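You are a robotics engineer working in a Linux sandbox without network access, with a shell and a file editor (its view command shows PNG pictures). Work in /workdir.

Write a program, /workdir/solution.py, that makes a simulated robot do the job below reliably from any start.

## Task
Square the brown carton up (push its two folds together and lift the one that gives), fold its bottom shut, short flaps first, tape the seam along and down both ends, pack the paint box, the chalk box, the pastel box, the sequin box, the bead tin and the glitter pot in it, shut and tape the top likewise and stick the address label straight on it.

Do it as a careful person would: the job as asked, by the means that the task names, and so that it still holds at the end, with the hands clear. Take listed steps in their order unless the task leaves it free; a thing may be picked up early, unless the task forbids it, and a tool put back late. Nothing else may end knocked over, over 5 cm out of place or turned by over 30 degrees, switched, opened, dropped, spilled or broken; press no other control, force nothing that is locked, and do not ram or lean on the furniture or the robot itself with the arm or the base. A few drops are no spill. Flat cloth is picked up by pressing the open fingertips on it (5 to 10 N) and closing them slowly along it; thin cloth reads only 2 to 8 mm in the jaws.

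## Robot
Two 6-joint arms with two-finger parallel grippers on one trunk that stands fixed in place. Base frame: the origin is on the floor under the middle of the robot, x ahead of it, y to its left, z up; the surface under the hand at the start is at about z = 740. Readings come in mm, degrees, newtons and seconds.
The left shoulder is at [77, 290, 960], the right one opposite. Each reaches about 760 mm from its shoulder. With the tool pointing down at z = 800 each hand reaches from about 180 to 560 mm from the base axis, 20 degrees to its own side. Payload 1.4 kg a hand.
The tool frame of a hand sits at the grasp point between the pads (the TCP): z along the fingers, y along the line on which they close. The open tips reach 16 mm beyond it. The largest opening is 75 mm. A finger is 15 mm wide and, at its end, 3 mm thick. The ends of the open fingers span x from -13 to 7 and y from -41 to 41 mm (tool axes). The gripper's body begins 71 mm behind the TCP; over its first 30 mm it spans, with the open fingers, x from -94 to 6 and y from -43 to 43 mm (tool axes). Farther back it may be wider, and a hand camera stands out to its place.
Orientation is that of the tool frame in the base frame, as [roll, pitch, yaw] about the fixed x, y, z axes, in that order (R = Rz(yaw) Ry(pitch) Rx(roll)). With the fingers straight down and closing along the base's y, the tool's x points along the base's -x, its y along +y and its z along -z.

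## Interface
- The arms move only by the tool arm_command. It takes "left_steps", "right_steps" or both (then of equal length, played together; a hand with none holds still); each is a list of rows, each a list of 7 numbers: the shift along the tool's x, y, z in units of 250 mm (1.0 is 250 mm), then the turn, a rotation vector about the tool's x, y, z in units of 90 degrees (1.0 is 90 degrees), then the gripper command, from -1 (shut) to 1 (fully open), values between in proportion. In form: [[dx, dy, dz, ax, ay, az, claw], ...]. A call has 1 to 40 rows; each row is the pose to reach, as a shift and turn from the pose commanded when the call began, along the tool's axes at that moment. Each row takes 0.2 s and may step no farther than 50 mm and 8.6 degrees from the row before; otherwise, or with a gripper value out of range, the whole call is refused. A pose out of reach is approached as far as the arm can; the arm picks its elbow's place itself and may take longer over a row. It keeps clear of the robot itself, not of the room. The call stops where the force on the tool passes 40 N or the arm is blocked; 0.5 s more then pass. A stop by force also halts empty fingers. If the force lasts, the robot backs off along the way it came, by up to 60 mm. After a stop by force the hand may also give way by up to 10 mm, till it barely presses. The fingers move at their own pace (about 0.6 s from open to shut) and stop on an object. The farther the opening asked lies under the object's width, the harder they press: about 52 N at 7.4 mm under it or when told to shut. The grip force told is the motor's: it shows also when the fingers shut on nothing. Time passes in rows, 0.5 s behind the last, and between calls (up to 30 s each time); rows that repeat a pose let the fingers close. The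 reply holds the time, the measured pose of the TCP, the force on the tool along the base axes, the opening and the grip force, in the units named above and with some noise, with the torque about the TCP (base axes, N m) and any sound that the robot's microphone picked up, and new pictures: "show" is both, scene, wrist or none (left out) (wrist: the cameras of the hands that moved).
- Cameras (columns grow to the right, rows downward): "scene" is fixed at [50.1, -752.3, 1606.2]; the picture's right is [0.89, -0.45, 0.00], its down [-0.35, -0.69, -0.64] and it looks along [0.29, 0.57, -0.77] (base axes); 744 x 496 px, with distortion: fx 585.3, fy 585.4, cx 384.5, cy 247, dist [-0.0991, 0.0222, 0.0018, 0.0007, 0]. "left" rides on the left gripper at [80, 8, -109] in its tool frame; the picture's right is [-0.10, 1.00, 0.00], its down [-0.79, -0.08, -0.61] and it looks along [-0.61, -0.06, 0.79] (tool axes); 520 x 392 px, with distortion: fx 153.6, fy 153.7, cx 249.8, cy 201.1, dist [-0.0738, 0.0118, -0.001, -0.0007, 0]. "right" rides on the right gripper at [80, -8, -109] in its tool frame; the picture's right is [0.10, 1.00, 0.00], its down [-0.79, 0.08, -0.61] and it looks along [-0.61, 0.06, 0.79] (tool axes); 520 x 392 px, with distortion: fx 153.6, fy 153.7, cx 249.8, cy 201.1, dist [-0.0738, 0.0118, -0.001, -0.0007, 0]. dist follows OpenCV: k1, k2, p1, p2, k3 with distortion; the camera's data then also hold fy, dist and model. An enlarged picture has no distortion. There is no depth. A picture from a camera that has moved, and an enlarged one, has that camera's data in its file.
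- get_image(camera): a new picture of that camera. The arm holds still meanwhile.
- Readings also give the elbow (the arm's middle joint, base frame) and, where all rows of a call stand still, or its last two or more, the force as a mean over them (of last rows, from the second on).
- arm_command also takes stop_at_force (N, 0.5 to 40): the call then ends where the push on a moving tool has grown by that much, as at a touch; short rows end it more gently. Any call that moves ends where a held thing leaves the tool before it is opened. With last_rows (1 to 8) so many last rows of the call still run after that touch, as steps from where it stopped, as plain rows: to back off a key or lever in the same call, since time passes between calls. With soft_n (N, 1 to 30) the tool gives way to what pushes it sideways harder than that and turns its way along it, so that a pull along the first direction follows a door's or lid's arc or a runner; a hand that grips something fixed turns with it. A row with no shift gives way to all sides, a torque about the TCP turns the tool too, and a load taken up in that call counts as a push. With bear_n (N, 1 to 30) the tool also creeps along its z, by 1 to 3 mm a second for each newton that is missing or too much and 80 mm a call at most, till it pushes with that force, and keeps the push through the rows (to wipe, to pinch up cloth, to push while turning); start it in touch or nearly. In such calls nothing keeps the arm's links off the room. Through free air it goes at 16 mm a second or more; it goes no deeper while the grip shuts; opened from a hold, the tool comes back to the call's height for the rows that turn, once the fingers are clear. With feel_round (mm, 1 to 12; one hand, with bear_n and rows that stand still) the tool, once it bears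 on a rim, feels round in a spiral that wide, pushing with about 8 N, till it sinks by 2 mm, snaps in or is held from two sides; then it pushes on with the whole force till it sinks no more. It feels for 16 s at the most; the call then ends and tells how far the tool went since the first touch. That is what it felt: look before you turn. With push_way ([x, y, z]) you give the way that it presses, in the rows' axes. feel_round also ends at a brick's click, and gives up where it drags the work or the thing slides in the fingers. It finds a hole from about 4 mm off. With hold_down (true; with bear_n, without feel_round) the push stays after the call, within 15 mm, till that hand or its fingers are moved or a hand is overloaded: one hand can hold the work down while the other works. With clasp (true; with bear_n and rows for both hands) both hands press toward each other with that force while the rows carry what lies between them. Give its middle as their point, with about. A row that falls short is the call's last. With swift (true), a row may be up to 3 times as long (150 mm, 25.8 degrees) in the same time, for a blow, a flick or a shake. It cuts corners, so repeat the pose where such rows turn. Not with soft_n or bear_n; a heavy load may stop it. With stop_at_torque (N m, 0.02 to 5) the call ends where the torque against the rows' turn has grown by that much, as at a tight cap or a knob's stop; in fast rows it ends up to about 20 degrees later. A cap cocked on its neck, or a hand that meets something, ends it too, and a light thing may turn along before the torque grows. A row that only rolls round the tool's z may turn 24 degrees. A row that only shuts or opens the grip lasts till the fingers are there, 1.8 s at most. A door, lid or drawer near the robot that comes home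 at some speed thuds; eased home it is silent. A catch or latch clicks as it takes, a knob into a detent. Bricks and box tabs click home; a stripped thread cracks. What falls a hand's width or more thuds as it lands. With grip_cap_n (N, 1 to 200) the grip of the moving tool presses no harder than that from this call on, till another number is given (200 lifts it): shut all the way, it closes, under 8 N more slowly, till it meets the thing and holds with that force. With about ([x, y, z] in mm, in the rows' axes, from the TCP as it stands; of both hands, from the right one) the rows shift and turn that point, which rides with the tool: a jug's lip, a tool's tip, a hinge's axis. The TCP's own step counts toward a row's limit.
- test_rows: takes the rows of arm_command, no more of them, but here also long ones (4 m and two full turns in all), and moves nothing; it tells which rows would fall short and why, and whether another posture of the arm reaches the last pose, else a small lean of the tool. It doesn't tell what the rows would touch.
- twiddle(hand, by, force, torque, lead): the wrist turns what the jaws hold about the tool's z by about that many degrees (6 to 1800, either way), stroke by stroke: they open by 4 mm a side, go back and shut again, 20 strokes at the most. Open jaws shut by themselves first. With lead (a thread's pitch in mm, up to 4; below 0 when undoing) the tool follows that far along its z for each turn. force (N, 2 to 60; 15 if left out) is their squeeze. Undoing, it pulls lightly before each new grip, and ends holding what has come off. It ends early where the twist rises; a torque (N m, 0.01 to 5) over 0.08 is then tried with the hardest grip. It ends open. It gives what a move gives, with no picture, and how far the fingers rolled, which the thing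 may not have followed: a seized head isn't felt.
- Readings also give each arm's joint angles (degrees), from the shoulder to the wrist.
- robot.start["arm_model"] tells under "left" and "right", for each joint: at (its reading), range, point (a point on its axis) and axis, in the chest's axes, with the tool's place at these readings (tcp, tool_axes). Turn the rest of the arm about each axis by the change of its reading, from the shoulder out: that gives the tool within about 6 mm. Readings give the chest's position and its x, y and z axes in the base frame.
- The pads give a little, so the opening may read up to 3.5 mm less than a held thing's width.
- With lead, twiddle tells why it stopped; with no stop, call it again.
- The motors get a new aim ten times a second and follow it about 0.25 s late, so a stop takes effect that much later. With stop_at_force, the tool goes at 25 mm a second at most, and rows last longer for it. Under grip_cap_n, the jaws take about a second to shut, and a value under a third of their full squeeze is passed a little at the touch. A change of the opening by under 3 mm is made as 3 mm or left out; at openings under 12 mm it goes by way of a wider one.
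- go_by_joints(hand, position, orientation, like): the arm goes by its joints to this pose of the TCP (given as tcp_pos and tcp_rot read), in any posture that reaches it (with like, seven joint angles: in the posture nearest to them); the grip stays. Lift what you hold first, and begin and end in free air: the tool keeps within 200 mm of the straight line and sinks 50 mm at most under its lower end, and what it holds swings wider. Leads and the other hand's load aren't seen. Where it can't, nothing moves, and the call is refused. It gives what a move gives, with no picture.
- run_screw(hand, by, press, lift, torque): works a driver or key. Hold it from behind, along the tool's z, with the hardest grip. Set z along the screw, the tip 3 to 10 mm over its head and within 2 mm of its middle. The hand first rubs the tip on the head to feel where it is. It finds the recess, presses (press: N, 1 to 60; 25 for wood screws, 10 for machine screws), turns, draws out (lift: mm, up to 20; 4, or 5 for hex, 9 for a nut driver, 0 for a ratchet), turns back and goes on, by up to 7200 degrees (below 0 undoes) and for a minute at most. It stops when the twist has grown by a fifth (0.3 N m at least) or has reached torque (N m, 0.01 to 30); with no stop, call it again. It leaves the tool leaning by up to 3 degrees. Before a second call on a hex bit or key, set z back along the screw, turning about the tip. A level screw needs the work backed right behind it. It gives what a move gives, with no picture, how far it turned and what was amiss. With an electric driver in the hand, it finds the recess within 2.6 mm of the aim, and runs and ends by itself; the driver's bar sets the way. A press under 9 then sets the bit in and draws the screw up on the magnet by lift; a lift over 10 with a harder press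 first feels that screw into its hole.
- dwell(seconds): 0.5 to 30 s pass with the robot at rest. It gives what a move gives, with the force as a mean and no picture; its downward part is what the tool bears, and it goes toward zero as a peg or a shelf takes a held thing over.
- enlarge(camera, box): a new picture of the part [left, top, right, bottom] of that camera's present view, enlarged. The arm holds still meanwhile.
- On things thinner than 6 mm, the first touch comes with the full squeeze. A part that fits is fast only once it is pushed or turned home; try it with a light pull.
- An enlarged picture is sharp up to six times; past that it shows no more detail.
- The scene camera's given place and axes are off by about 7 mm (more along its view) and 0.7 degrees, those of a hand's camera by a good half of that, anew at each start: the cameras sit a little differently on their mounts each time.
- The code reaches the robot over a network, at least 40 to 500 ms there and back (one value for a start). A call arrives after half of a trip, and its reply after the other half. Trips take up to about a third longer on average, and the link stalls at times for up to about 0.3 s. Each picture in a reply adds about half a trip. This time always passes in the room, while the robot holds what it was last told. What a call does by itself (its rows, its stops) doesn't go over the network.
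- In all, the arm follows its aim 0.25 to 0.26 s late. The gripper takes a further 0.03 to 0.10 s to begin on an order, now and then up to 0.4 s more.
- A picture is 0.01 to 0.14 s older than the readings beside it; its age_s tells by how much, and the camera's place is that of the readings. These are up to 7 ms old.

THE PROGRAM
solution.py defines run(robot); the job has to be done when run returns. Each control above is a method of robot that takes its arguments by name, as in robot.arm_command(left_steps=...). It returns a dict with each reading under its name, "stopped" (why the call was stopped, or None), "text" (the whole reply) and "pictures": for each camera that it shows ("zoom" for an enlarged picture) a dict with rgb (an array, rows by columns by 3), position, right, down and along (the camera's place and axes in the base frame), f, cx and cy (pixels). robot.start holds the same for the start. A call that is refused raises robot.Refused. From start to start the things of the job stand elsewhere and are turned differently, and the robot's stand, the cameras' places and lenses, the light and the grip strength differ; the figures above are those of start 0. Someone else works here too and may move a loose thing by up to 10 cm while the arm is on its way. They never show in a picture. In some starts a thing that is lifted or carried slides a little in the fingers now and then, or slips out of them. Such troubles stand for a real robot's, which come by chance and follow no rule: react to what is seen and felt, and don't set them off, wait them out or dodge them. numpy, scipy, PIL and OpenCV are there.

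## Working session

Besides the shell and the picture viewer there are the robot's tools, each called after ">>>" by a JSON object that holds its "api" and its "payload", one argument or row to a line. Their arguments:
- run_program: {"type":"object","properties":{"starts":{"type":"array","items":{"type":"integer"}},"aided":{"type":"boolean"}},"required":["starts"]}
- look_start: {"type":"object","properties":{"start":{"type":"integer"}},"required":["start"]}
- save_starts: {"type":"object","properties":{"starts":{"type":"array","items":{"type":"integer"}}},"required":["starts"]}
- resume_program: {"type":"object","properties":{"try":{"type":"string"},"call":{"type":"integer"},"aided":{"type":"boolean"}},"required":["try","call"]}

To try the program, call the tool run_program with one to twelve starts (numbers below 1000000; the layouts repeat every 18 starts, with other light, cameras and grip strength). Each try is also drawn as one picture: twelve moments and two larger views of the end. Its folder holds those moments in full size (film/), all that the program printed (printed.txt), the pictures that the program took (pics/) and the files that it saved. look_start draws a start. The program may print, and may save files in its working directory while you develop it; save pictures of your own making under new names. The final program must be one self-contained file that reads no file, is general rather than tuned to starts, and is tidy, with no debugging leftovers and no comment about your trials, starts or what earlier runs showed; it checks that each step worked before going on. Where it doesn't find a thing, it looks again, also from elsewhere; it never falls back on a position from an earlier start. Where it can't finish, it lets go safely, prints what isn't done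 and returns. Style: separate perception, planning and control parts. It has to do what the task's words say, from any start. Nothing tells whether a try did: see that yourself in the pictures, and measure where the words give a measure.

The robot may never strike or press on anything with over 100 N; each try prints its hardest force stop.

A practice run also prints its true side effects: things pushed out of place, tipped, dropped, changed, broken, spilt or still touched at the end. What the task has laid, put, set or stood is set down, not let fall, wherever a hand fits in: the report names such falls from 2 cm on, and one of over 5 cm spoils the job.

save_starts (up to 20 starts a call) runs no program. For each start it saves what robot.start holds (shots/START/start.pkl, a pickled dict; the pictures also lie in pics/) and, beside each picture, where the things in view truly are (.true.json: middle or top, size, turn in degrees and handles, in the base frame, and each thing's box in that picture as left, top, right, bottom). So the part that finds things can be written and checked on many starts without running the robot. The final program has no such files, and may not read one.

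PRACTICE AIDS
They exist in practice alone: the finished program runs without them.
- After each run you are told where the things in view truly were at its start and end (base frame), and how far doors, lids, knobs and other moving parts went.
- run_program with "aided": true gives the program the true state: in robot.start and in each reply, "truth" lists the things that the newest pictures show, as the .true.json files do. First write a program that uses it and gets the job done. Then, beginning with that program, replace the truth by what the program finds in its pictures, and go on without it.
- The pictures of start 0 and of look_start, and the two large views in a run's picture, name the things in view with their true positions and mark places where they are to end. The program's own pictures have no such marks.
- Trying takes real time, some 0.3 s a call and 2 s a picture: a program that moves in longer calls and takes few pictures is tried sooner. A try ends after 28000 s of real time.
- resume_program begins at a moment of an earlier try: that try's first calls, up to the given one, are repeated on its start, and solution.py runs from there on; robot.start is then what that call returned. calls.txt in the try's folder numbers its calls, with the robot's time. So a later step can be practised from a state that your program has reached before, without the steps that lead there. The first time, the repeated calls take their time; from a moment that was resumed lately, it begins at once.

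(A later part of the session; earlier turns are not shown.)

```bash
cd /workdir; cat m/g_job.py m/h_job.py
```

```text
# ======================================================================================================= the job
def block(low, high):
    return Box.spanning(pose(), low, high)


def grid(xs, ys, zs):
    return np.array(list(itertools.product(xs, ys, zs)), float)


def spread_out(points, factor):
    return points.mean(0) + (points - points.mean(0)) * factor


def outline(boxes):
    return np.concatenate(corners_of(boxes))


class Hands:
    """Free-air moves and looks: planning and control put together."""

    def __init__(self, robot):
        self.rig = Rig(robot)
        self.arms = self.rig.arms
        self.planner = Planner(self.arms)
        self.obstacles = self.planner.obstacles

    def move(self, paths, **options):
        stopped = self.rig.move(paths, **options)
        if stopped:
            raise Trouble(f'a move was stopped: {stopped}')

    def go(self, hand, goal, opening=None, **gauge_options):
        """Takes the hand to a pose through free air; an idle arm that is in the way is parked."""
        arm, second = self.arms[hand], self.arms[OTHER[hand]]
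        if arm.adrift:
            self.rig.anchor(hand)
        widest = max(arm.opening, opening or 0)
        alone, beside = (self.planner.gauge(hand, widest, **gauge_options, other=other) for other in (None, True))
        q = inverse(hand, goal)[0]
        way = None if beside(q) < min(alone(q), 0) and second.idle else self.planner.route(hand, goal, beside)
        if way is None and second.idle:
            self.park(second.hand)
            way = self.planner.route(hand, goal, self.planner.gauge(hand, widest, **gauge_options))
        if way is None:
            raise Trouble(f'no free way for the {hand} arm')
        self.move({hand: way}, hold=1, opening=opening)
        self.rig.anchor(hand)

    def park(self, hand):
        way = self.planner.route(hand, tip_at(vec(290, 390 * SIDE[hand], 1060), tool_axes((15 * SIDE[hand], 70, 0))))
        if way is not None:
            self.move({hand: way})

    def view(self, hand, points, sight, **search_options):
        self.go(hand, self.planner.viewpoint(hand, points, sight, **search_options))
        return self.rig.look(hand, points)

    def view_from_above(self, hand, points, distance, attempt=0):
        """Each further attempt looks from another side."""
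        facing = heading(points.mean(0) - vec(100, 330 * SIDE[hand], 0))
        turn, pitch, farther = ((0, 58, 1), (-30, 72, 1.15), (30, 48, 1.15), (0, 82, 1.3))[attempt % 4]
        return self.view(hand, points, (facing + turn * SIDE[hand], pitch, distance * farther, 0))

    def follow(self, trackers, targets, tolerance, **options):
        """Moves the tracked hands through their targets, (pose, force) each, while they keep up; tells how many they reached."""
        for reached, row in enumerate(zip(*targets)):
            self.move({t.arm.hand: t.path(*target) for t, target in zip(trackers, row)}, **options)
            if max([tracker.learn() for tracker in trackers]) > tolerance:
                return reached
        return len(targets[0])


class Bench(Hands):
    """Keeps track of where the things are. Each see_ method looks, again and from elsewhere if need be."""
    ATTEMPTS = 4

    def __init__(self, robot):
        super().__init__(robot)
        self.sheet = self.tube = self.carton = self.gun = self.label = None
        self.goods = {}

    def look_for_sheet(self, hand, guess):
        """A view of the whole sheet from this hand, and the sheet's frame in it. `guess` is a frame, or None."""
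        region = np.vstack([grid((520, 700), (-420, -100, 300), (TABLE,)), grid((660, 840), (-420, -100, 300), (1000,))])
        for pitch in (30, 36, 24, 45, 30):
            points = region if guess is None else spread_out(sheet_corners(guess), 1.3)
            sight = (0.6 * heading(points.mean(0) - shoulder(hand)), pitch, 560 if guess is None else 480, 0)
            view = self.view(hand, points, sight, spread=(12, 6, 40, 15))
            plane, share = find_sheet(view)
            if share > 0.88 and guess is not None:
                return view, plane
            guess = plane if share > 0.65 else None
        raise Trouble('the instruction sheet was not found')

    def calibrate(self):
        """Measures the arms' errors by looking at the instruction sheet from many postures."""
        self.obstacles['unknown'] = [block((140, -900, TABLE), (1200, 900, 850))]
        self.obstacles['sheet'] = [block((490, -900, TABLE), (1200, 900, 1030))]
        sightings, target, plane = [], None, None
        for hand in ('right', 'left'):
            self.park(OTHER[hand])
            self.rig.grip(hand, 0)
            view, plane = self.look_for_sheet(hand, plane)
            self.obstacles['sheet'] = sheet_boxes(shifted(plane, -50 * EX))
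            target = target or SheetPrint(view, plane)
            facing, own = heading(place_of(plane) - shoulder(hand)), [target.sighting(view, plane)]
            for turn, pitch, distance, roll in ((-25, 25, 330, 75), (20, 55, 330, 80), (0, 60, 300, 0), (-20, 55, 330, -80),
                                                (25, 20, 330, -70), (0, 12, 330, 20)):
                view = self.view(hand, sheet_corners(plane), (facing + turn, pitch, distance, roll), spread=(12, 8, 40, 20))
                own.append(target.sighting(view, plane))
            own = [sighting for sighting in own if sighting]
            if len(own) < 4:
                raise Trouble(f'the {hand} camera saw too little of the instruction sheet')
            self.rig.lenses[hand].white = paper_white(own)
            sightings += own
        calibration, self.sheet, error = calibrate(sightings, plane)
        if error > 1.0:
            raise Trouble('the pictures of the instruction sheet do not agree')
        self.rig.recalibrate(calibration)
        self.obstacles['sheet'] = sheet_boxes(self.sheet)

    def hiders(self, *names):
        return corners_of([box for name in names for box in self.obstacles.get(name, [])])

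    def see(self, what, hands, points, distance, find, least=0.55):
        """`find` gets views of these points; gives what it finds once the pictures agree with that."""
        for attempt in range(self.ATTEMPTS):
            area = spread_out(points, 1 + 0.4 * attempt)
            found = find([self.view_from_above(hand, area, distance, attempt) for hand in hands])
            if found.agreement >= least and found.shown >= 0.6:
                return found.value
        raise Trouble(f'{what} was not found')

    def see_tube(self):
        points = grid((150, 600), (-400, 260), (TABLE,)) if self.tube is None else spread_out(outline(self.tube.boxes()), 1.25)
        self.set_tube(self.see('the carton', HANDS, points, 430, lambda views: find_tube(views, self.tube, self.hiders('gun'))))

    def set_tube(self, tube):
        self.tube, self.obstacles['carton'] = tube, tube.boxes()

    def see_carton(self, hands=HANDS):
        points = spread_out(outline(self.carton.boxes()), 1.3)
        self.set_carton(self.see('the carton', hands, points, 420, lambda views: find_carton(views, self.carton, self.hiders('gun'))))

    def set_carton(self, carton):
        self.carton, self.obstacles['carton'] = carton, carton.boxes()

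    def see_gun(self):
        if self.gun is None:
            self.set_gun(self.see('the tape gun', ['right'], grid((200, 650), (-600, -230), (TABLE,)), 430, find_gun, 0.3))
        points = spread_out(outline(gun_boxes(self.gun)), 1.3)
        self.set_gun(self.see('the tape gun', ['right'], points, 320, lambda views: find_gun(views, self.gun, self.hiders('carton'))))

    def set_gun(self, gun):
        self.gun, self.obstacles['gun'] = gun, gun_boxes(gun)

    def see_label(self):
        hiders = [sheet_corners(self.sheet)]
        if self.label is None:
            points = grid((530, 820), (-600, -220), (TABLE + 40,))
            self.label = self.see('the label', ['right'], points, 400, lambda views: find_label(views, None, hiders))
        points = spread_out(feeder_box(self.label).corners(), 1.8)
        self.label = self.see('the label', ['right'], points, 270, lambda views: find_label(views, self.label, hiders))
        self.obstacles['feeder'] = [feeder_box(self.label)]

    def search_goods(self, goods):
        """Finds these goods roughly, anywhere on the table's left."""
        views, area = [], grid((190, 470, 750), (80, 300, 540), (TABLE,))
        for attempt in range(self.ATTEMPTS):
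            views.append(self.view_from_above('left', area, 440, attempt))
            found = {good: find_good(views, good, hiders=self.hiders('carton') + [sheet_corners(self.sheet)]) for good in goods if attempt}
            for good in [good for good in found if found[good].agreement >= 0.25]:
                self.set_good(good, found[good].value)
                goods = [other for other in goods if other != good]
            if not goods:
                return
        raise Trouble(f'the {goods[0].name} was not found')

    def see_good(self, good):
        for attempt in range(self.ATTEMPTS):
            guess = self.goods[good]
            view = self.view_from_above('left', drum(guess, 110, 0, 30), 260, attempt)
            found = find_good([view], good, guess, 110, self.hiders('carton'))
            if found.agreement >= 0.33 and found.shown > 0.85:
                return self.set_good(good, found.value)
            self.search_goods([good])
        raise Trouble(f'the {good.name} was not seen well')

    def set_good(self, good, frame):
        self.goods[good], self.obstacles[good.name] = frame, [good.box(frame)]

    def survey(self):
        self.see_tube()
        self.see_gun()
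        self.see_label()
        self.search_goods(GOODS)
        self.obstacles['unknown'] = [block((0, 560, TABLE), (1200, 1200, 800)), block((0, -1200, TABLE), (1200, -640, 800))]


SHORT_YAW, PACKING_YAW = -5.0, -27.0  # how the carton stands for its short bottom flaps, and for packing and its short top flaps
CREASE_SETS = 20.0  # seconds for which a fold is held
FLIP_OFFSET = 38.0  # how far from the middle of its walls the carton is held to be turned over


class Job(Bench):
    def __init__(self, robot):
        super().__init__(robot)
        self.station = self.gun_home = self.grip = None
        self.packed = []

    def steps(self):
        def closing(end):
            return [(f'fold the short {end} flaps', self.fold_short_flaps), (f'fold the long {end} flaps', self.fold_long_flaps),
                    (f'tape the {end}', self.tape)]

        return ([('calibrate', self.calibrate), ('find the things', self.survey), ('square the carton up', self.square_up),
                 ('stand it bottom up', self.stand_up)] + closing('bottom') + [('turn the carton over', self.turn_over)]
                + [(f'pack the {good.name}', lambda good=good: self.pack(good)) for good in GOODS]
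                + closing('top') + [('put the tape gun back', self.return_gun), ('stick the label on', self.stick_label)])

    # ------------------------------------------------------------------------------------------------ squaring up
    def square_up(self):
        for attempt in range(6):
            self.see_tube()
            if 84 <= self.tube.shear <= 100:
                return
            flat = self.tube.shear < 15
            shears = np.r_[np.linspace(58 if flat else min(self.tube.shear, 90) - 6, STOP_UNTIL, 6), 114, 124, 132, 137 + attempt]
            stop, push = plan_stop(self.planner, self.tube, 48), plan_shear(self.planner, self.tube, shears)
            if flat:
                drift = self.break_open(min(20 + 4 * attempt, 32))
                stop, push = shifted(stop, drift), shifted(push, drift)
                self.move({'left': Path.through(stop[1], -2 * EZ), 'right': push[2]}, step=6, turn=3)
            else:
                self.go('left', stop[0], 0)
                self.go('right', push[0], 0)
                self.move({'left': Path.through(stop[1], -2 * EZ), 'right': push[1]}, step=10, hold=1)
            self.push_over(stop[2], push[2:], 20 + 10 * attempt)
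        raise Trouble('the carton does not stay square')

    def break_open(self, force):
        """Pushes the two folds together until the right one gives, and lifts that. Tells how far off the folds were seen."""
        right, across = self.arms['right'], self.tube.frame[:3, 1]
        stop, lift = plan_stop(self.planner, self.tube, 30), plan_lift(self.planner, self.tube)
        self.go('left', stop[0], 0)
        self.go('right', lift[0], 0)
        self.move({'left': raised(stop[1], 12), 'right': raised(lift[1], 12)}, step=12)
        self.move({'left': Path.through(stop[1], -5 * EZ), 'right': Path.through(lift[1], -4 * EZ)}, step=5, hold=2)
        lift = raised(lift, right.tip[2] - TABLE + 2)
        self.move({'left': Path.through(stop[1], -20 * EZ - 2 * across), 'right': lift[1]}, step=5, hold=1)
        self.move({'right': Path.through(lift[2], 4 * across)}, step=4, hold=2)
        drift = across * (across @ place_of(right.tool - lift[2]))
        lift = shifted(lift, drift)
        self.move({'right': Path.through(lift[3], 6 * across)}, step=6, hold=1)
        for tool, shear, push in zip(lift[3:], LIFT_SHEARS, (force, 14, 8, 4)):
            self.move({'left': Path.through(stop[1], -20 * EZ - max(push - 8, push / 2) * across),
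                       'right': Path.through(tool, push * (across * cos(shear - 8) - EZ * sin(shear - 8)))}, step=6, turn=2, hold=2)
        return drift / 2

    def push_over(self, stop, push, rows):
        """Leans the tube well past square and holds it there for so many rows, since it springs back."""
        self.move({'right': push[:6]}, step=10)
        self.move({'left': stop}, step=15)
        self.set_tube(self.tube._replace(shear=STOP_UNTIL))
        self.park('left')
        self.move({'right': push[6:]}, step=6, hold=rows)
        self.move({'right': push[:3:-1]}, step=10)
        self.move({'right': shifted(push[4], rotate(self.tube.frame, (0, -70, 40)))}, step=12)
        self.set_tube(self.tube._replace(shear=90))

    # ------------------------------------------------------------------------------------------------ carrying the carton
    def carry(self, frames, rolls, half, body, spin, weight=0.7):
        """Takes the carton between the fingertips of both hands through these frames and rolls, and lets go of it."""
        def carton_at(frames, rolls):
            return [Box.spanning(turned(frames, EY, rolls), *body)]

        plans = {hand: plan_clasp(self.planner, hand, frames, rolls, half, spin, carton_at) for hand in HANDS}
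        for hand in HANDS:
            self.go(hand, plans[hand][0], 0)
        self.move({hand: plans[hand][1] for hand in HANDS}, step=15)
        squeeze = {hand: -SIDE[hand] * (6 + weight / 2) * frames[:, :3, 1] for hand in HANDS}
        self.move({hand: Path.through(plans[hand][2], squeeze[hand][0]) for hand in HANDS}, step=5, hold=2)
< truncated lines 283-306 >
...n end over end, held by its long walls near the open end; its weight takes it the last of the way."""
        height = ON_FLAPS - FLIP_OFFSET
        size = vec((LENGTH + CARD) / 2, (WIDTH + CARD) / 2)
        for _ in range(3):
            self.see_carton()
            grasp = turned(self.carton.facing(45).frame, EZ, -90)
            goal = level_pose(*self.station, TABLE, -18)
            down = ON_BOTTOM + FLIP_OFFSET
            frames = np.concatenate([raised(grasp, height + vec(0, 25)), raised(goal, vec(*[185] * 11, down + 25, down - 3))])
            rolls = -np.r_[0, 0, np.linspace(0, 150, 11), 150, 150]
            if self.carry(frames, rolls, size[1], ((*-size, -height), (*size, ON_BOTTOM + FLIP_OFFSET)), 15):
                self.set_carton(Carton(turned(goal, EZ, 90), ON_BOTTOM, np.zeros(4)))
                return self.turn_to(self.open_place())
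        raise Trouble('the carton could not be taken by its sides')

    def open_place(self):
        """Where the carton belongs until its short flaps are folded."""
        if self.carton.middle == ON_FLAPS:
            return level_pose(*self.station, TABLE, SHORT_YAW)
        return level_pose(*packing_place(self.station, self.sheet), TABLE, PACKING_YAW)

    def turn_to(self, goal):
        """Slides the open carton to this frame, held by an upright long flap."""
        for _ in range(4):
            self.see_carton()
            self.set_carton(self.carton.facing(yaw_of(goal)))
            distance, angle = gap(self.carton.frame, goal)
            if distance < 20 and angle < 7:
                return
            hand, poses = plan_turn(self.planner, self.carton, goal)
            self.go(hand, poses[0], 44)
            self.move({hand: poses[1]}, step=12, hold=1)
            if self.rig.grip(hand, 0) > 1:
                self.move({hand: poses[2:-1]}, step=12, turn=3, hold=2)
                self.set_carton(self.carton._replace(frame=goal))
            self.rig.grip(hand, 44)
            self.move({hand: raised(self.arms[hand].goal, 60)}, step=15)
            self.rig.grip(hand, 0)
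        raise Trouble('the carton could not be turned')

    # ------------------------------------------------------------------------------------------------ folding
    def fold(self, sides, last):
        """Each hand folds the flap of its side to this angle and holds it till the crease has set; tells whether both got there.

        The hands push against each other, so the carton stays put.
        """
        angles = np.linspace(max(0.0, min(*self.carton.flaps[sides], 90) - 10), last, int(last / 11))
        plans = {hand: plan_fold(self.planner, hand, self.carton, k, angles) for hand, k in zip(HANDS, sides)}
        for hand, (poses, _) in plans.items():
            self.go(hand, poses[0], 0)
        self.move({hand: poses[1] for hand, (poses, _) in plans.items()}, step=12)
        trackers = [Tracker(self.arms[hand]) for hand in HANDS]
        targets = [[*zip(poses[2:], forces[2:]), (poses[-1], forces[-1])] for poses, forces in plans.values()]
        reached = self.follow(trackers, targets, 24, step=8)
        folded = reached == len(targets[0])
        if folded:
            self.rig.wait(CREASE_SETS)
        self.move({hand: poses[:reached + 2][::-1] for hand, (poses, _) in plans.items()}, step=14)
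        flaps = self.carton.flaps.copy()
        flaps[sides] = 0.6 * last * folded
        self.set_carton(self.carton._replace(flaps=flaps))
        return folded

    def fold_short_flaps(self):
        for _ in range(3):
            self.turn_to(self.open_place())
            if self.fold([0, 2], 149):
                self.see_carton()
                if self.carton.flaps[[0, 2]].min() > 70:
                    return
        raise Trouble('the short flaps do not stay down')

    def fold_long_flaps(self):
        for _ in range(3):
            self.obstacles['packed'] = []
            self.turn_to(level_pose(*self.station, TABLE, taping_yaw(self.carton, self.station)))
            if self.fold([3, 1], 90):
                self.see_carton()
                if self.carton.flaps[[1, 3]].min() > 36:
                    return
        raise Trouble('the long flaps do not stay bent')

    # ------------------------------------------------------------------------------------------------ the tape gun
    def take_gun(self, nominal):
        """Grips the lying gun by its handle and lifts it."""
        for _ in range(3):
            self.grip = plan_gun_grasp(self.planner, self.gun, nominal)[0]
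            grasp = self.gun @ gun_grip(self.grip)
            self.go('right', raised(grasp, 70), 52)
            found = find_gun([self.rig.look('right', outline(gun_boxes(self.gun)))], self.gun)
            distance, angle = gap(found.value @ gun_grip(self.grip), grasp)
            if found.agreement > 0.4 and distance < 20 and angle < 8:
                self.set_gun(found.value)
                grasp = self.gun @ gun_grip(self.grip)
                self.move({'right': raised(grasp, vec(45, 0))}, step=10, hold=2)
                if abs(self.rig.grip('right', 0) - 21) < 4:
                    self.arms['right'].load, self.obstacles['gun'] = gun_load(self.grip), []
                    self.move({'right': raised(grasp, vec(15, 90))}, step=8, hold=1)
                    return self.measure_grip()
                self.rig.grip('right', 52)
                self.move({'right': raised(grasp, 70)}, step=12)
            self.see_gun()
        raise Trouble('the tape gun could not be gripped')

    def measure_grip(self):
        """The handle may slide in the fingers: sees how it lies in them now, if the camera is on the roll's side."""
        arm = self.arms['right']
        if arm.opening < 15:
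            raise Trouble('the tape gun has slipped out')
        if self.grip[3] == TAPING_GRIP[3]:
            view = self.rig.look('right', drum(arm.tool @ inv(gun_grip(self.grip)) @ HUB, 65, 0, 1))
            found = find_grip(view, arm.tool, self.grip)
            say('   grip', self.grip, found)
            if found is not None:
                self.grip, arm.load = found, gun_load(found)

    def lay_gun(self, place):
        arm = self.arms['right']
        self.go('right', raised(place @ gun_grip(self.grip), 70))
        self.measure_grip()
        grasp = place @ gun_grip(self.grip)
        self.move({'right': raised(grasp, 12)}, step=10)
        arm.load = NO_LOAD
        self.move({'right': raised(grasp, -1)}, step=4, hold=2)
        self.rig.grip('right', 52)
        self.move({'right': raised(grasp, 70)}, step=12)
        self.set_gun(place)
        self.rig.grip('right', 0)

    def fetch_gun(self):
        """Takes the gun with the camera on the roller's side, after turning it on the table if the wrist needs that."""
        self.see_gun()
        if self.gun_home is None:
            self.gun_home = self.gun
        for _ in range(3):
            if plan_gun_grasp(self.planner, self.gun, TAPING_GRIP)[1] >= -2:
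                return self.take_gun(TAPING_GRIP)
            place = plan_gun_place(self.planner, self.gun, [block((*self.station - 165, TABLE), (*self.station + 165, 900))])
            self.take_gun(TURNING_GRIP)
            self.lay_gun(place)
            self.see_gun()
        raise Trouble('the tape gun lies out of reach')

    def return_gun(self):
        for _ in range(3):
            self.see_gun()
            distance, angle = gap(self.gun @ pose(GUN_CENTRE), self.gun_home @ pose(GUN_CENTRE))
            if distance < 20 and angle < 10:
                return
            self.take_gun(TURNING_GRIP)
            self.lay_gun(self.gun_home)
        raise Trouble('the tape gun is not back in its place')

    # ------------------------------------------------------------------------------------------------ taping
    def hold_seam(self):
        """The left fingers press both long flaps flat."""
        poses, openings, forces = plan_seam_hold(self.planner, self.carton, max(self.carton.flaps[[1, 3]].min() - 3, 36))
        self.go('left', poses[0], FULL_OPENING)
        self.move({'left': poses[1]}, step=10)
        for tool, opening, force in zip(poses[2:], openings[2:], forces[2:]):
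            self.move({'left': Path.through(tool, -force * EZ)}, step=6, hold=1, opening=opening)
        self.move({'left': Path.through(poses[-1], -22 * EZ)}, step=6, hold=2)
        self.set_carton(self.carton._replace(flaps=np.full(4, 90.0)))
        if self.arms['left'].tip[2] > TABLE + self.carton.top + 8:
            raise Trouble('the long flaps do not go down')

    def press(self, hand, tool, force):
        self.go(hand, raised(tool, 35), 0)
        self.move({hand: raised(tool, 6)}, step=10)
        self.move({hand: Path.through(tool, -force * EZ)}, step=5, hold=2)

    def lift_off(self, hand, height=35):
        self.move({hand: raised(self.arms[hand].goal, vec(3, height))}, step=8)

    def roll(self, tracker, stations, steady=True):
        """Takes the roller through stations: y, z, the handle's slope, and the push along y and z."""
        tracker.point = place_of(inv(gun_grip(self.grip)))
        for y, z, slope, *push in stations:
            tool = taping_pose(self.carton, y, z, slope) @ gun_grip(self.grip)
            for _ in range(3):
                self.move({'right': tracker.path(tool, rotate(self.carton.frame, (0, *push)), steady and any(push))}, step=8, turn=3, hold=1)
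                e = rotate(inv(self.carton.frame), apply(self.arms['right'].tool, tracker.point) - apply(self.arms['right'].goal, tracker.point))
                say('   roll', self.rig.robot.n, vec(y, z, slope).round(), 'off', e.round(), 'shift', rotate(inv(self.carton.frame), tracker.shift).round(), 'trim', rotate(inv(self.carton.frame), tracker.trim))
                if not steady or tracker.learn() < 5:
                    break

    def tape(self):
        self.fetch_gun()
        gun_place = self.gun
        self.see_carton(['left'])
        self.hold_seam()
        wall = (LENGTH + CARD) / 2 + ROLLER
        ys = vec(-55, 0, 40, 80, 120, wall, wall)
        gun_way = taping_pose(self.carton, ys, vec(*[ROLLER] * 5, -10, -DOWN_THE_ENDS), slope_at(ys)) @ gun_grip(self.grip)
        side = plan_press(self.planner, 'left', raised(self.carton.frame, self.carton.top), [(58, 85, 0)], (-125, 50, -35), gun_way)[0]
        self.go('right', taping_pose(self.carton, -wall - 22, 25, UPRIGHT) @ gun_grip(self.grip))
        self.measure_grip()
        tracker = Tracker(self.arms['right'], gain=0.6)
        self.roll(tracker, [(-wall - 14, -DOWN_THE_ENDS, UPRIGHT, 0, 0)])
        self.roll(tracker, [(-wall, z, UPRIGHT, 4.5, 0) for z in np.linspace(-DOWN_THE_ENDS, -10, 4)])
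        self.roll(tracker, [(-wall, -1, UPRIGHT, 4, 0), (-wall + 4, 9, UPRIGHT, 3, -3)], False)
        self.roll(tracker, [(y, ROLLER, UPRIGHT, 0, -5.5) for y in (-112, -94, -76)])
        self.lift_off('left')
        self.press('left', side, 22)
        for ys in (np.linspace(-55, 30, 5), np.linspace(50, 112, 4)):
            self.measure_grip()
            self.roll(tracker, [(y, ROLLER, slope_at(y), 0, -5.5) for y in ys])
        self.roll(tracker, [(wall - 12, ROLLER, LEANING, 0, -5), (wall - 4, 9, LEANING, -3.5, -3.5), (wall, -1, LEANING, -4.5, 0)], False)
        self.roll(tracker, [(wall, z, LEANING, -5, 0) for z in np.linspace(-10, -DOWN_THE_ENDS, 4)])
        self.roll(tracker, [(wall + 14, -DOWN_THE_ENDS, LEANING, 0, 0), (wall + 30, -20, 50, 0, 0), (wall + 40, 60, 70, 0, 0)], False)
        self.lift_off('left', 60)
        self.lay_gun(gun_place)
        self.see_carton()
        if self.carton.flaps.min() < 80:
            raise Trouble('the tape does not hold the flaps')

    # ------------------------------------------------------------------------------------------------ packing
    def pack(self, good):
        for _ in range(6):
            self.turn_to(self.open_place())
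            self.obstacles['packed'] = [other.box(packed_pose(self.carton, other)) for other in self.packed]
            self.see_good(good)
            pick = plan_pick(self.planner, good, self.goods[good], packed_pose(self.carton, good, 9))
            say('   pick', pick.margin, pick.width, pick.here[:3, 2] * 57)
            if pick.margin < -7:
                self.bring_nearer(good)
            elif self.take(good, pick) and self.put(pick, plan_way_in(self.planner, pick, self.carton)):
                self.packed.append(good)
                return
        raise Trouble(f'the {good.name} could not be packed')

    def bring_nearer(self, good):
        pick = plan_pick(self.planner, good, self.goods[good], plan_staging(self.planner, good), True)
        say('   stage', pick.margin, pick.width, pick.here[:3, 2] * 57)
        if pick.margin < -6:
            raise Trouble(f'the {good.name} lies out of reach')
        if self.take(good, pick) and self.put(pick, raised(pick.there, vec(60, 30))):
            self.set_good(good, pick.there @ inv(pick.grip))

    def take(self, good, pick):
        """Grips and lifts the good, if a last look shows it in its place; tells whether it is held."""
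        arm, frame, opening = self.arms['left'], self.goods[good], min(pick.width + 20, FULL_OPENING)
        self.go('left', raised(pick.here, 70), opening)
        found = find_good([self.rig.look('left', drum(frame, 70, 0, 30))], good, frame, 12)
        shift = place_of(found.value - frame)
        say('   last look', shift, '%.2f %.2f' % found[1:], _d(found.value, self.rig.robot.fresh.get(good.name)))
        if found.agreement < 0.25 or norm(shift) > 14:
            return False
        self.move({'left': raised(shifted(pick.here, shift), vec(35, 0))}, step=10, hold=2)
        if abs(self.rig.grip('left', 0) - pick.width + 1) < 4.5:
            arm.load, self.obstacles[good.name] = good_load(good, pick.grip), []
            self.move({'left': raised(arm.goal, vec(15, 70))}, step=10, hold=1)
            if arm.opening > pick.width - 6:
                return True
        arm.load = NO_LOAD
        self.rig.grip('left', opening)
        self.move({'left': raised(pick.here, 70)}, step=12)
        return False

    def put(self, pick, way):
        """Takes the good down this way and sets it down; tells whether it was still held then."""
        arm = self.arms['left']
        self.go('left', way[0])
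        held = arm.opening > pick.width - 6
        if held:
            self.move({'left': np.concatenate([way[1:], [raised(pick.there, 12)]])}, step=12, turn=3, hold=1)
            self.move({'left': raised(pick.there, -2)}, step=4, hold=2)
            held = arm.opening > pick.width - 6
            arm.load = NO_LOAD
            self.rig.grip('left', pick.width + 7)
            self.move({'left': way[::-1]}, step=12, turn=4)
        arm.load = NO_LOAD
        self.rig.grip('left', 0)
        return held

    # ------------------------------------------------------------------------------------------------ the label
    def stick_label(self):
        pass
```

```bash
cd /workdir; cat m/e_plan.py m/f_control.py
```

```text
# ====================================================================================================== planning
class Path(namedtuple('Path', 'poses wrenches')):
    """Tool poses, each with the force and torque (N m, about the TCP) that the tool is to exert there."""

    @classmethod
    def through(cls, poses, force=(0, 0, 0), at=FINGERTIP):
        poses = np.reshape(poses, (-1, 4, 4))
        force = np.broadcast_to(np.asarray(force, float), (len(poses), 3))
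        return cls(poses, np.hstack([force, np.cross(rotate(poses, at), force) / 1000]))

    def then(self, other):
        return Path(np.concatenate([self.poses, other.poses]), np.concatenate([self.wrenches, other.wrenches]))

    def part(self, first, last=None):
        return Path(self.poses[first:last], self.wrenches[first:last])

    def divided(self, counts):
        """The same path with each leg cut into so many steps."""
        legs = [(k, np.arange(1, n + 1) / n) for k, n in enumerate(counts)]
        poses = [between(*self.poses[k:k + 2], share) for k, share in legs]
        wrenches = [self.wrenches[k] + np.outer(share, self.wrenches[k + 1] - self.wrenches[k]) for k, share in legs]
        return self.part(0, 1).then(Path(np.concatenate(poses), np.concatenate(wrenches)))


Load = namedtuple('Load', 'balls centre weight')  # what a hand holds, in its tool frame
NO_LOAD = Load(np.zeros((0, 4)), np.zeros(3), 0.0)


class Gauge:
    """Measures how far an arm stays from the things, from the robot and from the other arm, less an allowance."""

    def __init__(self, hand, carried, boxes, other, touching):
        self.hand, self.carried, self.boxes, self.other = hand, carried, boxes, other
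        self.first = TIP_BALLS if touching else 0

    def __call__(self, q):
        centres, radii = arm_balls(self.hand, q, self.carried)
        near = centres[..., self.first:, :]
        padded = radii[self.first:] + np.minimum(0.04 * norm(near - centres[..., :1, :]), 12)
        low, high = near.reshape(-1, 3).min(0), near.reshape(-1, 3).max(0)
        free = near[..., 2] - TABLE
        for box in self.boxes:
            corners = box.corners().reshape(-1, 3)
            if np.all(corners.min(0) < high + 80) and np.all(corners.max(0) > low - 80):
                free = np.minimum(free, box.distance(near))
        for box in TRUNK_BOXES:
            free[..., :-UPPER_ARM_BALLS] = np.minimum(free[..., :-UPPER_ARM_BALLS], box.distance(near[..., :-UPPER_ARM_BALLS, :]) - 12)
        free = (free - padded).min(-1)
        n = len(self.carried)
        own = self.apart((centres[..., :n, :], radii[:n]), (centres[..., n + 2:, :], radii[n + 2:]))
        free = np.minimum(free, own - 8)
        return free if self.other is None else np.minimum(free, self.apart((centres, radii), self.other) - 20)

    @staticmethod
    def apart(some, others):
        (a, ra), (b, rb) = some, others
        squares = (a * a).sum(-1)[..., :, None] + (b * b).sum(-1)[..., None, :] - 2 * a @ np.swapaxes(b, -1, -2)
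        return (np.sqrt(np.maximum(squares, 0)) - ra[:, None] - rb).min((-1, -2))


class Planner:
    """Finds tool poses, and ways between them, that the arms reach without touching anything."""
    ROOM = 4.0  # degrees to be left to the joints' ends

    def __init__(self, arms):
        self.arms, self.obstacles = arms, {}

    def gauge(self, hand, opening=None, touching=False, without=(), boxes=(), other=True):
        """`other`: the other arm as it stands (True), not at all (None), or at all of given tool poses."""
        arm, second = self.arms[hand], self.arms[OTHER[hand]]
        if other is not None:
            poses = second.goal[None] if other is True else other
            centres, radii = arm_balls(second.hand, inverse(second.hand, poses)[0], second.balls())
            other = centres.reshape(-1, 3), np.tile(radii, len(poses))
        boxes = list(boxes) + [box for name, some in self.obstacles.items() if name not in without for box in some]
        return Gauge(hand, arm.balls(opening, loaded=not touching), boxes, other, touching)

    def choose(self, gauge, build, centre, spread, cost=None, rounds=5):
        """The parameters near `centre` whose poses, build(parameters)[:, waypoint], are easiest; and the margin left."""
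        centre, spread = np.asarray(centre, float), np.asarray(spread, float)

        def margins(tried):
            poses = build(tried)
            q, room = inverse(gauge.hand, poses)
            return room.min(-1) - self.ROOM, gauge(q).min(-1), poses

        def merit(tried):
            room, free, poses = margins(tried)
            ease = sum(4 * np.minimum(m, 0) + 6 * np.tanh(np.maximum(m, 0) / 8) for m in (room, free))
            return ease - (((tried - centre) / spread) ** 2).sum(-1) - (cost(poses) if cost else 0)

        best, _ = search(merit, centre, spread, rounds)
        return best, min(float(m[0]) for m in margins(best[None])[:2])

    def solve(self, gauge, build, centre, spread, what, cost=None, least=-3.0):
        """The easiest parameters and their poses; raises Trouble if even they leave too little room."""
        for widen in (1, 2):
            best, margin = self.choose(gauge, build, centre, widen * np.asarray(spread, float), cost, 3 + widen * len(centre) // 2)
            if margin >= least:
                return best, build(best[None])[0]
        raise Trouble(f'the {gauge.hand} arm has no room to {what}')

    def viewpoint(self, hand, points, sight, spread=(20, 10, 40, 50), gauge=None):
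        """A tool pose from which the camera sees these points; `sight` is heading, downward pitch, distance and roll."""
        gauge = gauge or self.gauge(hand)
        middle = (points.min(0) + points.max(0)) / 2

        def build(p):
            axes = tool_axes(p[:, [0, 1, 3]])
            return pose(middle - p[:, 2:3] * axes[..., 2], axes @ rot(EY, p[:, 4]))[:, None] @ pose(-eye_of(hand))

        def hidden(poses):
            T = poses[:, 0]
            rays = apply_each(inv(T), points) - eye_of(hand)
            outside = (np.abs(heading(rays[..., [2, 0]]) + 38) > 49) | (np.abs(heading(rays[..., [2, 1]])) > 50)
            blocked = covered(rays, gauge.carried[:-CAMERA_BALLS, :3] - eye_of(hand), gauge.carried[:-CAMERA_BALLS, 3])
            if gauge.other is not None:
                blocked |= covered(rays, apply_each(inv(T), gauge.other[0]) - eye_of(hand), gauge.other[1])
            return 30 * (outside | blocked).mean(-1)

        best, margin = self.choose(gauge, build, (*sight, 8), (*spread, 10), hidden)
        if margin < -2:
            raise Trouble('no place to look from')
        return build(best[None])[0, 0]

    def route(self, hand, goal, gauge=None):
        """Tool poses that lead from where the hand is to `goal`, straight in the joints or by way of two postures; or None."""
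        gauge = gauge or self.gauge(hand)
        ends = np.stack([self.arms[hand].goal, goal])
        q_ends, rooms = inverse(hand, ends)
        free_ends, random = gauge(q_ends), np.random.default_rng(1)
        share = np.linspace(0, 1, 11)[1:, None]
        for attempt in range(10):
            if attempt == 0:
                vias = between_postures(q_ends, vec(1, 2)[None] / 3)
            else:
                back = ends @ pose(-EZ * random.uniform(0, 30 * attempt, (50, 2, 1)))
                moved = shifted(back, random.normal(0, 12 * attempt, (50, 2, 3)) + EZ * random.uniform(0, 60 + 30 * attempt, (50, 2, 1)))
                vias = inverse(hand, moved)[0]
                vias += (vias[:, ::-1] - vias) * random.uniform(0, 0.6, (50, 2, 6)) * (random.random((50, 2, 1)) < 0.5)
                vias = np.clip(vias, JOINT_RANGE[:, 0] + 8, JOINT_RANGE[:, 1] - 8)
            stops = np.concatenate([np.broadcast_to(q_ends[0], vias[:, :1].shape), vias, np.broadcast_to(q_ends[1], vias[:, :1].shape)], 1)
            q = (stops[:, :-1, None] + share * np.diff(stops, axis=1)[:, :, None]).reshape(len(stops), -1, 6)
            distances, angles = gap(forward(hand, q)[..., None, :, :], ends)
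            needed = np.minimum(14, (free_ends - 1.5 + 0.12 * (distances + angles)).min(-1))
            good = np.all((gauge(q) >= needed) & (joint_room(q) >= min(self.ROOM, *rooms) - 1), -1)
            if good.any():
                lengths = np.abs(np.diff(stops, axis=1) * (2, 2, 2, 1, 1, 0.5)).max(-1).sum(-1)
                return forward(hand, paced(hand, stops[np.argmin(np.where(good, lengths, np.inf))]))
        return None


def covered(rays, centres, radii):
    """Which of the rays from the origin meet a ball before their end."""
    along = unit(rays) @ np.swapaxes(centres, -1, -2)
    inside = (centres * centres).sum(-1)[..., None, :] - along ** 2 < radii ** 2
    return np.any(inside & (along > 0) & (along < norm(rays)[..., None]), -1)


def between_postures(q, share):
    return q[0] + share[..., None] * (q[1] - q[0])


def paced(hand, stops, step=32.0, turn=6.5):
    """Postures along the straight lines between these, a row apart."""
    q = np.concatenate([between_postures(stops[k:k + 2], np.linspace(0, 1, 30)) for k in range(len(stops) - 1)])
    poses = forward(hand, q)
    distances, angles = gap(poses[:-1], poses[1:])
    rows = np.r_[0, np.cumsum(np.maximum(distances / step, angles / turn) + 1e-6)]
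    marks = np.linspace(0, rows[-1], int(rows[-1]) + 2)[1:]
    return np.stack([np.interp(marks, rows, joint) for joint in q.T], -1)


# ======================================================================================================= control
class Arm:
    """What is known of one arm. `tool` and `goal` are true poses; `read` and `sent` are in the motors' terms."""

    def __init__(self, hand):
        self.hand, self.load, self.wrench, self.adrift = hand, NO_LOAD, np.zeros(6), True
        self.q = self.read = self.tool = self.goal = self.sent = self.opening = self.asked_opening = self.force = None

    def balls(self, opening=None, loaded=True):
        own = hand_balls(self.opening if opening is None else opening)
        return np.vstack([own[:-CAMERA_BALLS], self.load.balls[:None if loaded else 0], own[-CAMERA_BALLS:]])

    @property
    def tip(self):
        return apply(self.tool, FINGERTIP)

    @property
    def idle(self):
        return self.load.weight == 0 and not self.wrench.any()


class Rig:
    """Moves the arms along paths of true poses and forces, and takes pictures with their cameras."""
    MOST_ROWS, LONGEST_STEP, WIDEST_TURN = 40, 48.0, 8.3

    def __init__(self, robot):
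        self.robot, self.calibration, self.heard = robot, Calibration(), ''
        self.arms = {hand: Arm(hand) for hand in HANDS}
        self.take_in(robot.start)
        self.lenses = {hand: Lens(robot.start['pictures'][hand], self.arms[hand].read) for hand in HANDS}
        for arm in self.arms.values():
            arm.goal, arm.sent, arm.asked_opening = arm.tool, arm.read, arm.opening

    def take_in(self, reply):
        for hand, arm in self.arms.items():
            if f'{hand}_tcp_pos' in reply:
                arm.read = pose(reply[f'{hand}_tcp_pos'], Rotation.from_euler('xyz', reply[f'{hand}_tcp_rot'], degrees=True).as_matrix())
                arm.q = inverse(hand, arm.read)[0]
                arm.tool = self.calibration.tool(hand, arm.q)
                arm.opening = float(reply[f'{hand}_opening'])
                arm.force = np.array(reply.get(f'{hand}_mean force', reply[f'{hand}_wrist_force']), float)
        self.heard += ''.join(line for line in reply.get('text', '').splitlines() if line.startswith('heard'))
        return reply.get('stopped') or ('out of reach' if 'out of reach' in reply.get('text', '') else None)

    def recalibrate(self, calibration):
        self.calibration = calibration
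        for hand, arm in self.arms.items():
            arm.tool = arm.goal = calibration.tool(hand, arm.q)

    def commands(self, hand, path):
        """The poses to ask for: beyond the path by as much as the soft joints give under its forces and the load."""
        load = self.arms[hand].load
        wrenches = path.wrenches + Path.through(path.poses, EZ * load.weight, load.centre).wrenches
        q, _ = self.calibration.readings(hand, path.poses)
        q = q + np.degrees(np.einsum('kij,kj->ki', jacobian(hand, q), wrenches) / STIFFNESS)
        return forward(hand, np.clip(q, JOINT_RANGE[:, 0] + (1, 1, 18, 1, 2, 1), JOINT_RANGE[:, 1] - (1, 1, 1, 1, 2, 1)))

    def move(self, paths, step=33.0, turn=6.8, hold=0, opening=None, **options):
        """Plays paths of equal length, one a hand, and tells why that was stopped, or None."""
        def counts(paths, step, turn):
            gaps = [gap(path.poses[:-1], path.poses[1:]) for path in paths]
            return np.ceil(np.max([np.maximum(distances / step, angles / turn) for distances, angles in gaps], 0) + 1e-6).astype(int)

        def asked(hand):
            return Path.through(np.concatenate([self.arms[hand].sent[None], self.commands(hand, rows[hand].part(1))]))

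        rows = {}
        for hand, path in paths.items():
            arm = self.arms[hand]
            rows[hand] = Path(arm.goal[None], arm.wrench[None]).then(path if isinstance(path, Path) else Path.through(path))
            if opening is not None:
                arm.asked_opening = opening
        cuts = counts([*rows.values(), *map(asked, rows)], 1.1 * step, 1.1 * turn)
        rows = {hand: path.divided(cuts) for hand, path in rows.items()}
        commands = {hand: asked(hand) for hand in rows}
        cuts = counts(commands.values(), self.LONGEST_STEP, self.WIDEST_TURN)
        order = np.r_[1:cuts.sum() + 1, [cuts.sum()] * hold].astype(int)
        rows, commands = ({hand: path.divided(cuts) for hand, path in some.items()} for some in (rows, commands))
        for first in range(0, len(order), self.MOST_ROWS):
            some = order[first:first + self.MOST_ROWS]
            stopped = self.send({hand: path.poses[some] for hand, path in commands.items()}, options)
            for hand, path in rows.items():
                arm = self.arms[hand]
                if stopped:
                    arm.goal, arm.sent, arm.wrench, arm.adrift = arm.tool, arm.read, np.zeros(6), True
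                else:
                    arm.goal, arm.sent, arm.wrench = path.poses[some[-1]], commands[hand].poses[some[-1]], path.wrenches[some[-1]]
            if stopped:
                return stopped
        return None

    def send(self, commands, options):
        steps = {}
        for hand, poses in commands.items():
            local = inv(self.arms[hand].sent) @ poses
            claw = np.full(len(poses), np.clip(2 * self.arms[hand].asked_opening / FULL_OPENING - 1, -1, 1))
            steps[f'{hand}_steps'] = np.column_stack([place_of(local) / 250, rotvec(local[:, :3, :3]) / 90, claw]).tolist()
        return self.take_in(self.robot.arm_command(**steps, **options))

    def anchor(self, hand):
        """In free air: makes the robot's commanded pose the one that is meant, where a stop may have parted them."""
        arm = self.arms[hand]
        distance, angle = gap(arm.read, arm.sent)
        if arm.adrift or distance > 9 or angle > 3.5:
            sent = self.commands(hand, Path.through(arm.goal))[0]
            angles = Rotation.from_matrix(sent[:3, :3]).as_euler('xyz', degrees=True)
            try:
                arm.adrift = bool(self.take_in(self.robot.go_by_joints(hand=hand, position=place_of(sent).tolist(), orientation=angles.tolist())))
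            except self.robot.Refused:
                return
            arm.sent = arm.read if arm.adrift else sent
            self.wait(0.6)

    def wait(self, seconds):
        self.take_in(self.robot.dwell(seconds=seconds))

    def grip(self, hand, opening, **options):
        """Sets the fingers and tells the opening that they come to."""
        arm = self.arms[hand]
        self.move({hand: Path(arm.goal[None], arm.wrench[None])}, hold=3, opening=opening, **options)
        return arm.opening

    def look(self, hand, points):
        """A picture from the hand's camera, enlarged to these points."""
        lens, arm = self.lenses[hand], self.arms[hand]
        box = lens.box_around(apply_each(inv(arm.tool), points))
        picture = self.robot.enlarge(camera=hand, box=box)['pictures']['zoom']
        second = self.arms[OTHER[hand]]
        own = arm.balls(loaded=False)[:-CAMERA_BALLS]
        screens = [(apply_each(arm.tool, own[:, :3]), own[:, 3]),
                   arm_balls(second.hand, inverse(second.hand, second.tool)[0], second.balls(loaded=False))]
        return View(picture, hand, lens, self.calibration, screens)


class Tracker:
    """Keeps a point of a tool on its way against unknown forces, with a force that it sums up from the point's errors.

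    Where the point presses on a surface, an error that way tells where the surface is, and the way is shifted instead.
    """

    def __init__(self, arm, point=FINGERTIP, gain=0.5, limit=7.0):
        self.arm, self.point, self.gain, self.limit = arm, point, gain, limit
        self.trim, self.shift, self.pressing = np.zeros((3, 3))

    def path(self, poses, force=(0, 0, 0), pressing=False):
        self.pressing = unit(force) * pressing
        self.trim = self.across(self.trim)
        return Path.through(shifted(poses, self.shift), force + self.trim, self.point)

    def across(self, v):
        return v - self.pressing * (self.pressing @ v)

    def learn(self):
        """Takes the present error into account and tells how large it is."""
        error = apply(self.arm.goal, self.point) - apply(self.arm.tool, self.point)
        push = self.gain * point_stiffness(self.arm.hand, self.arm.q, self.point) @ self.across(error)
        self.trim = capped(self.across(self.trim + push), self.limit)
        self.shift = capped(self.shift - 0.8 * (error - self.across(error)), 18)
        return norm(error)
```

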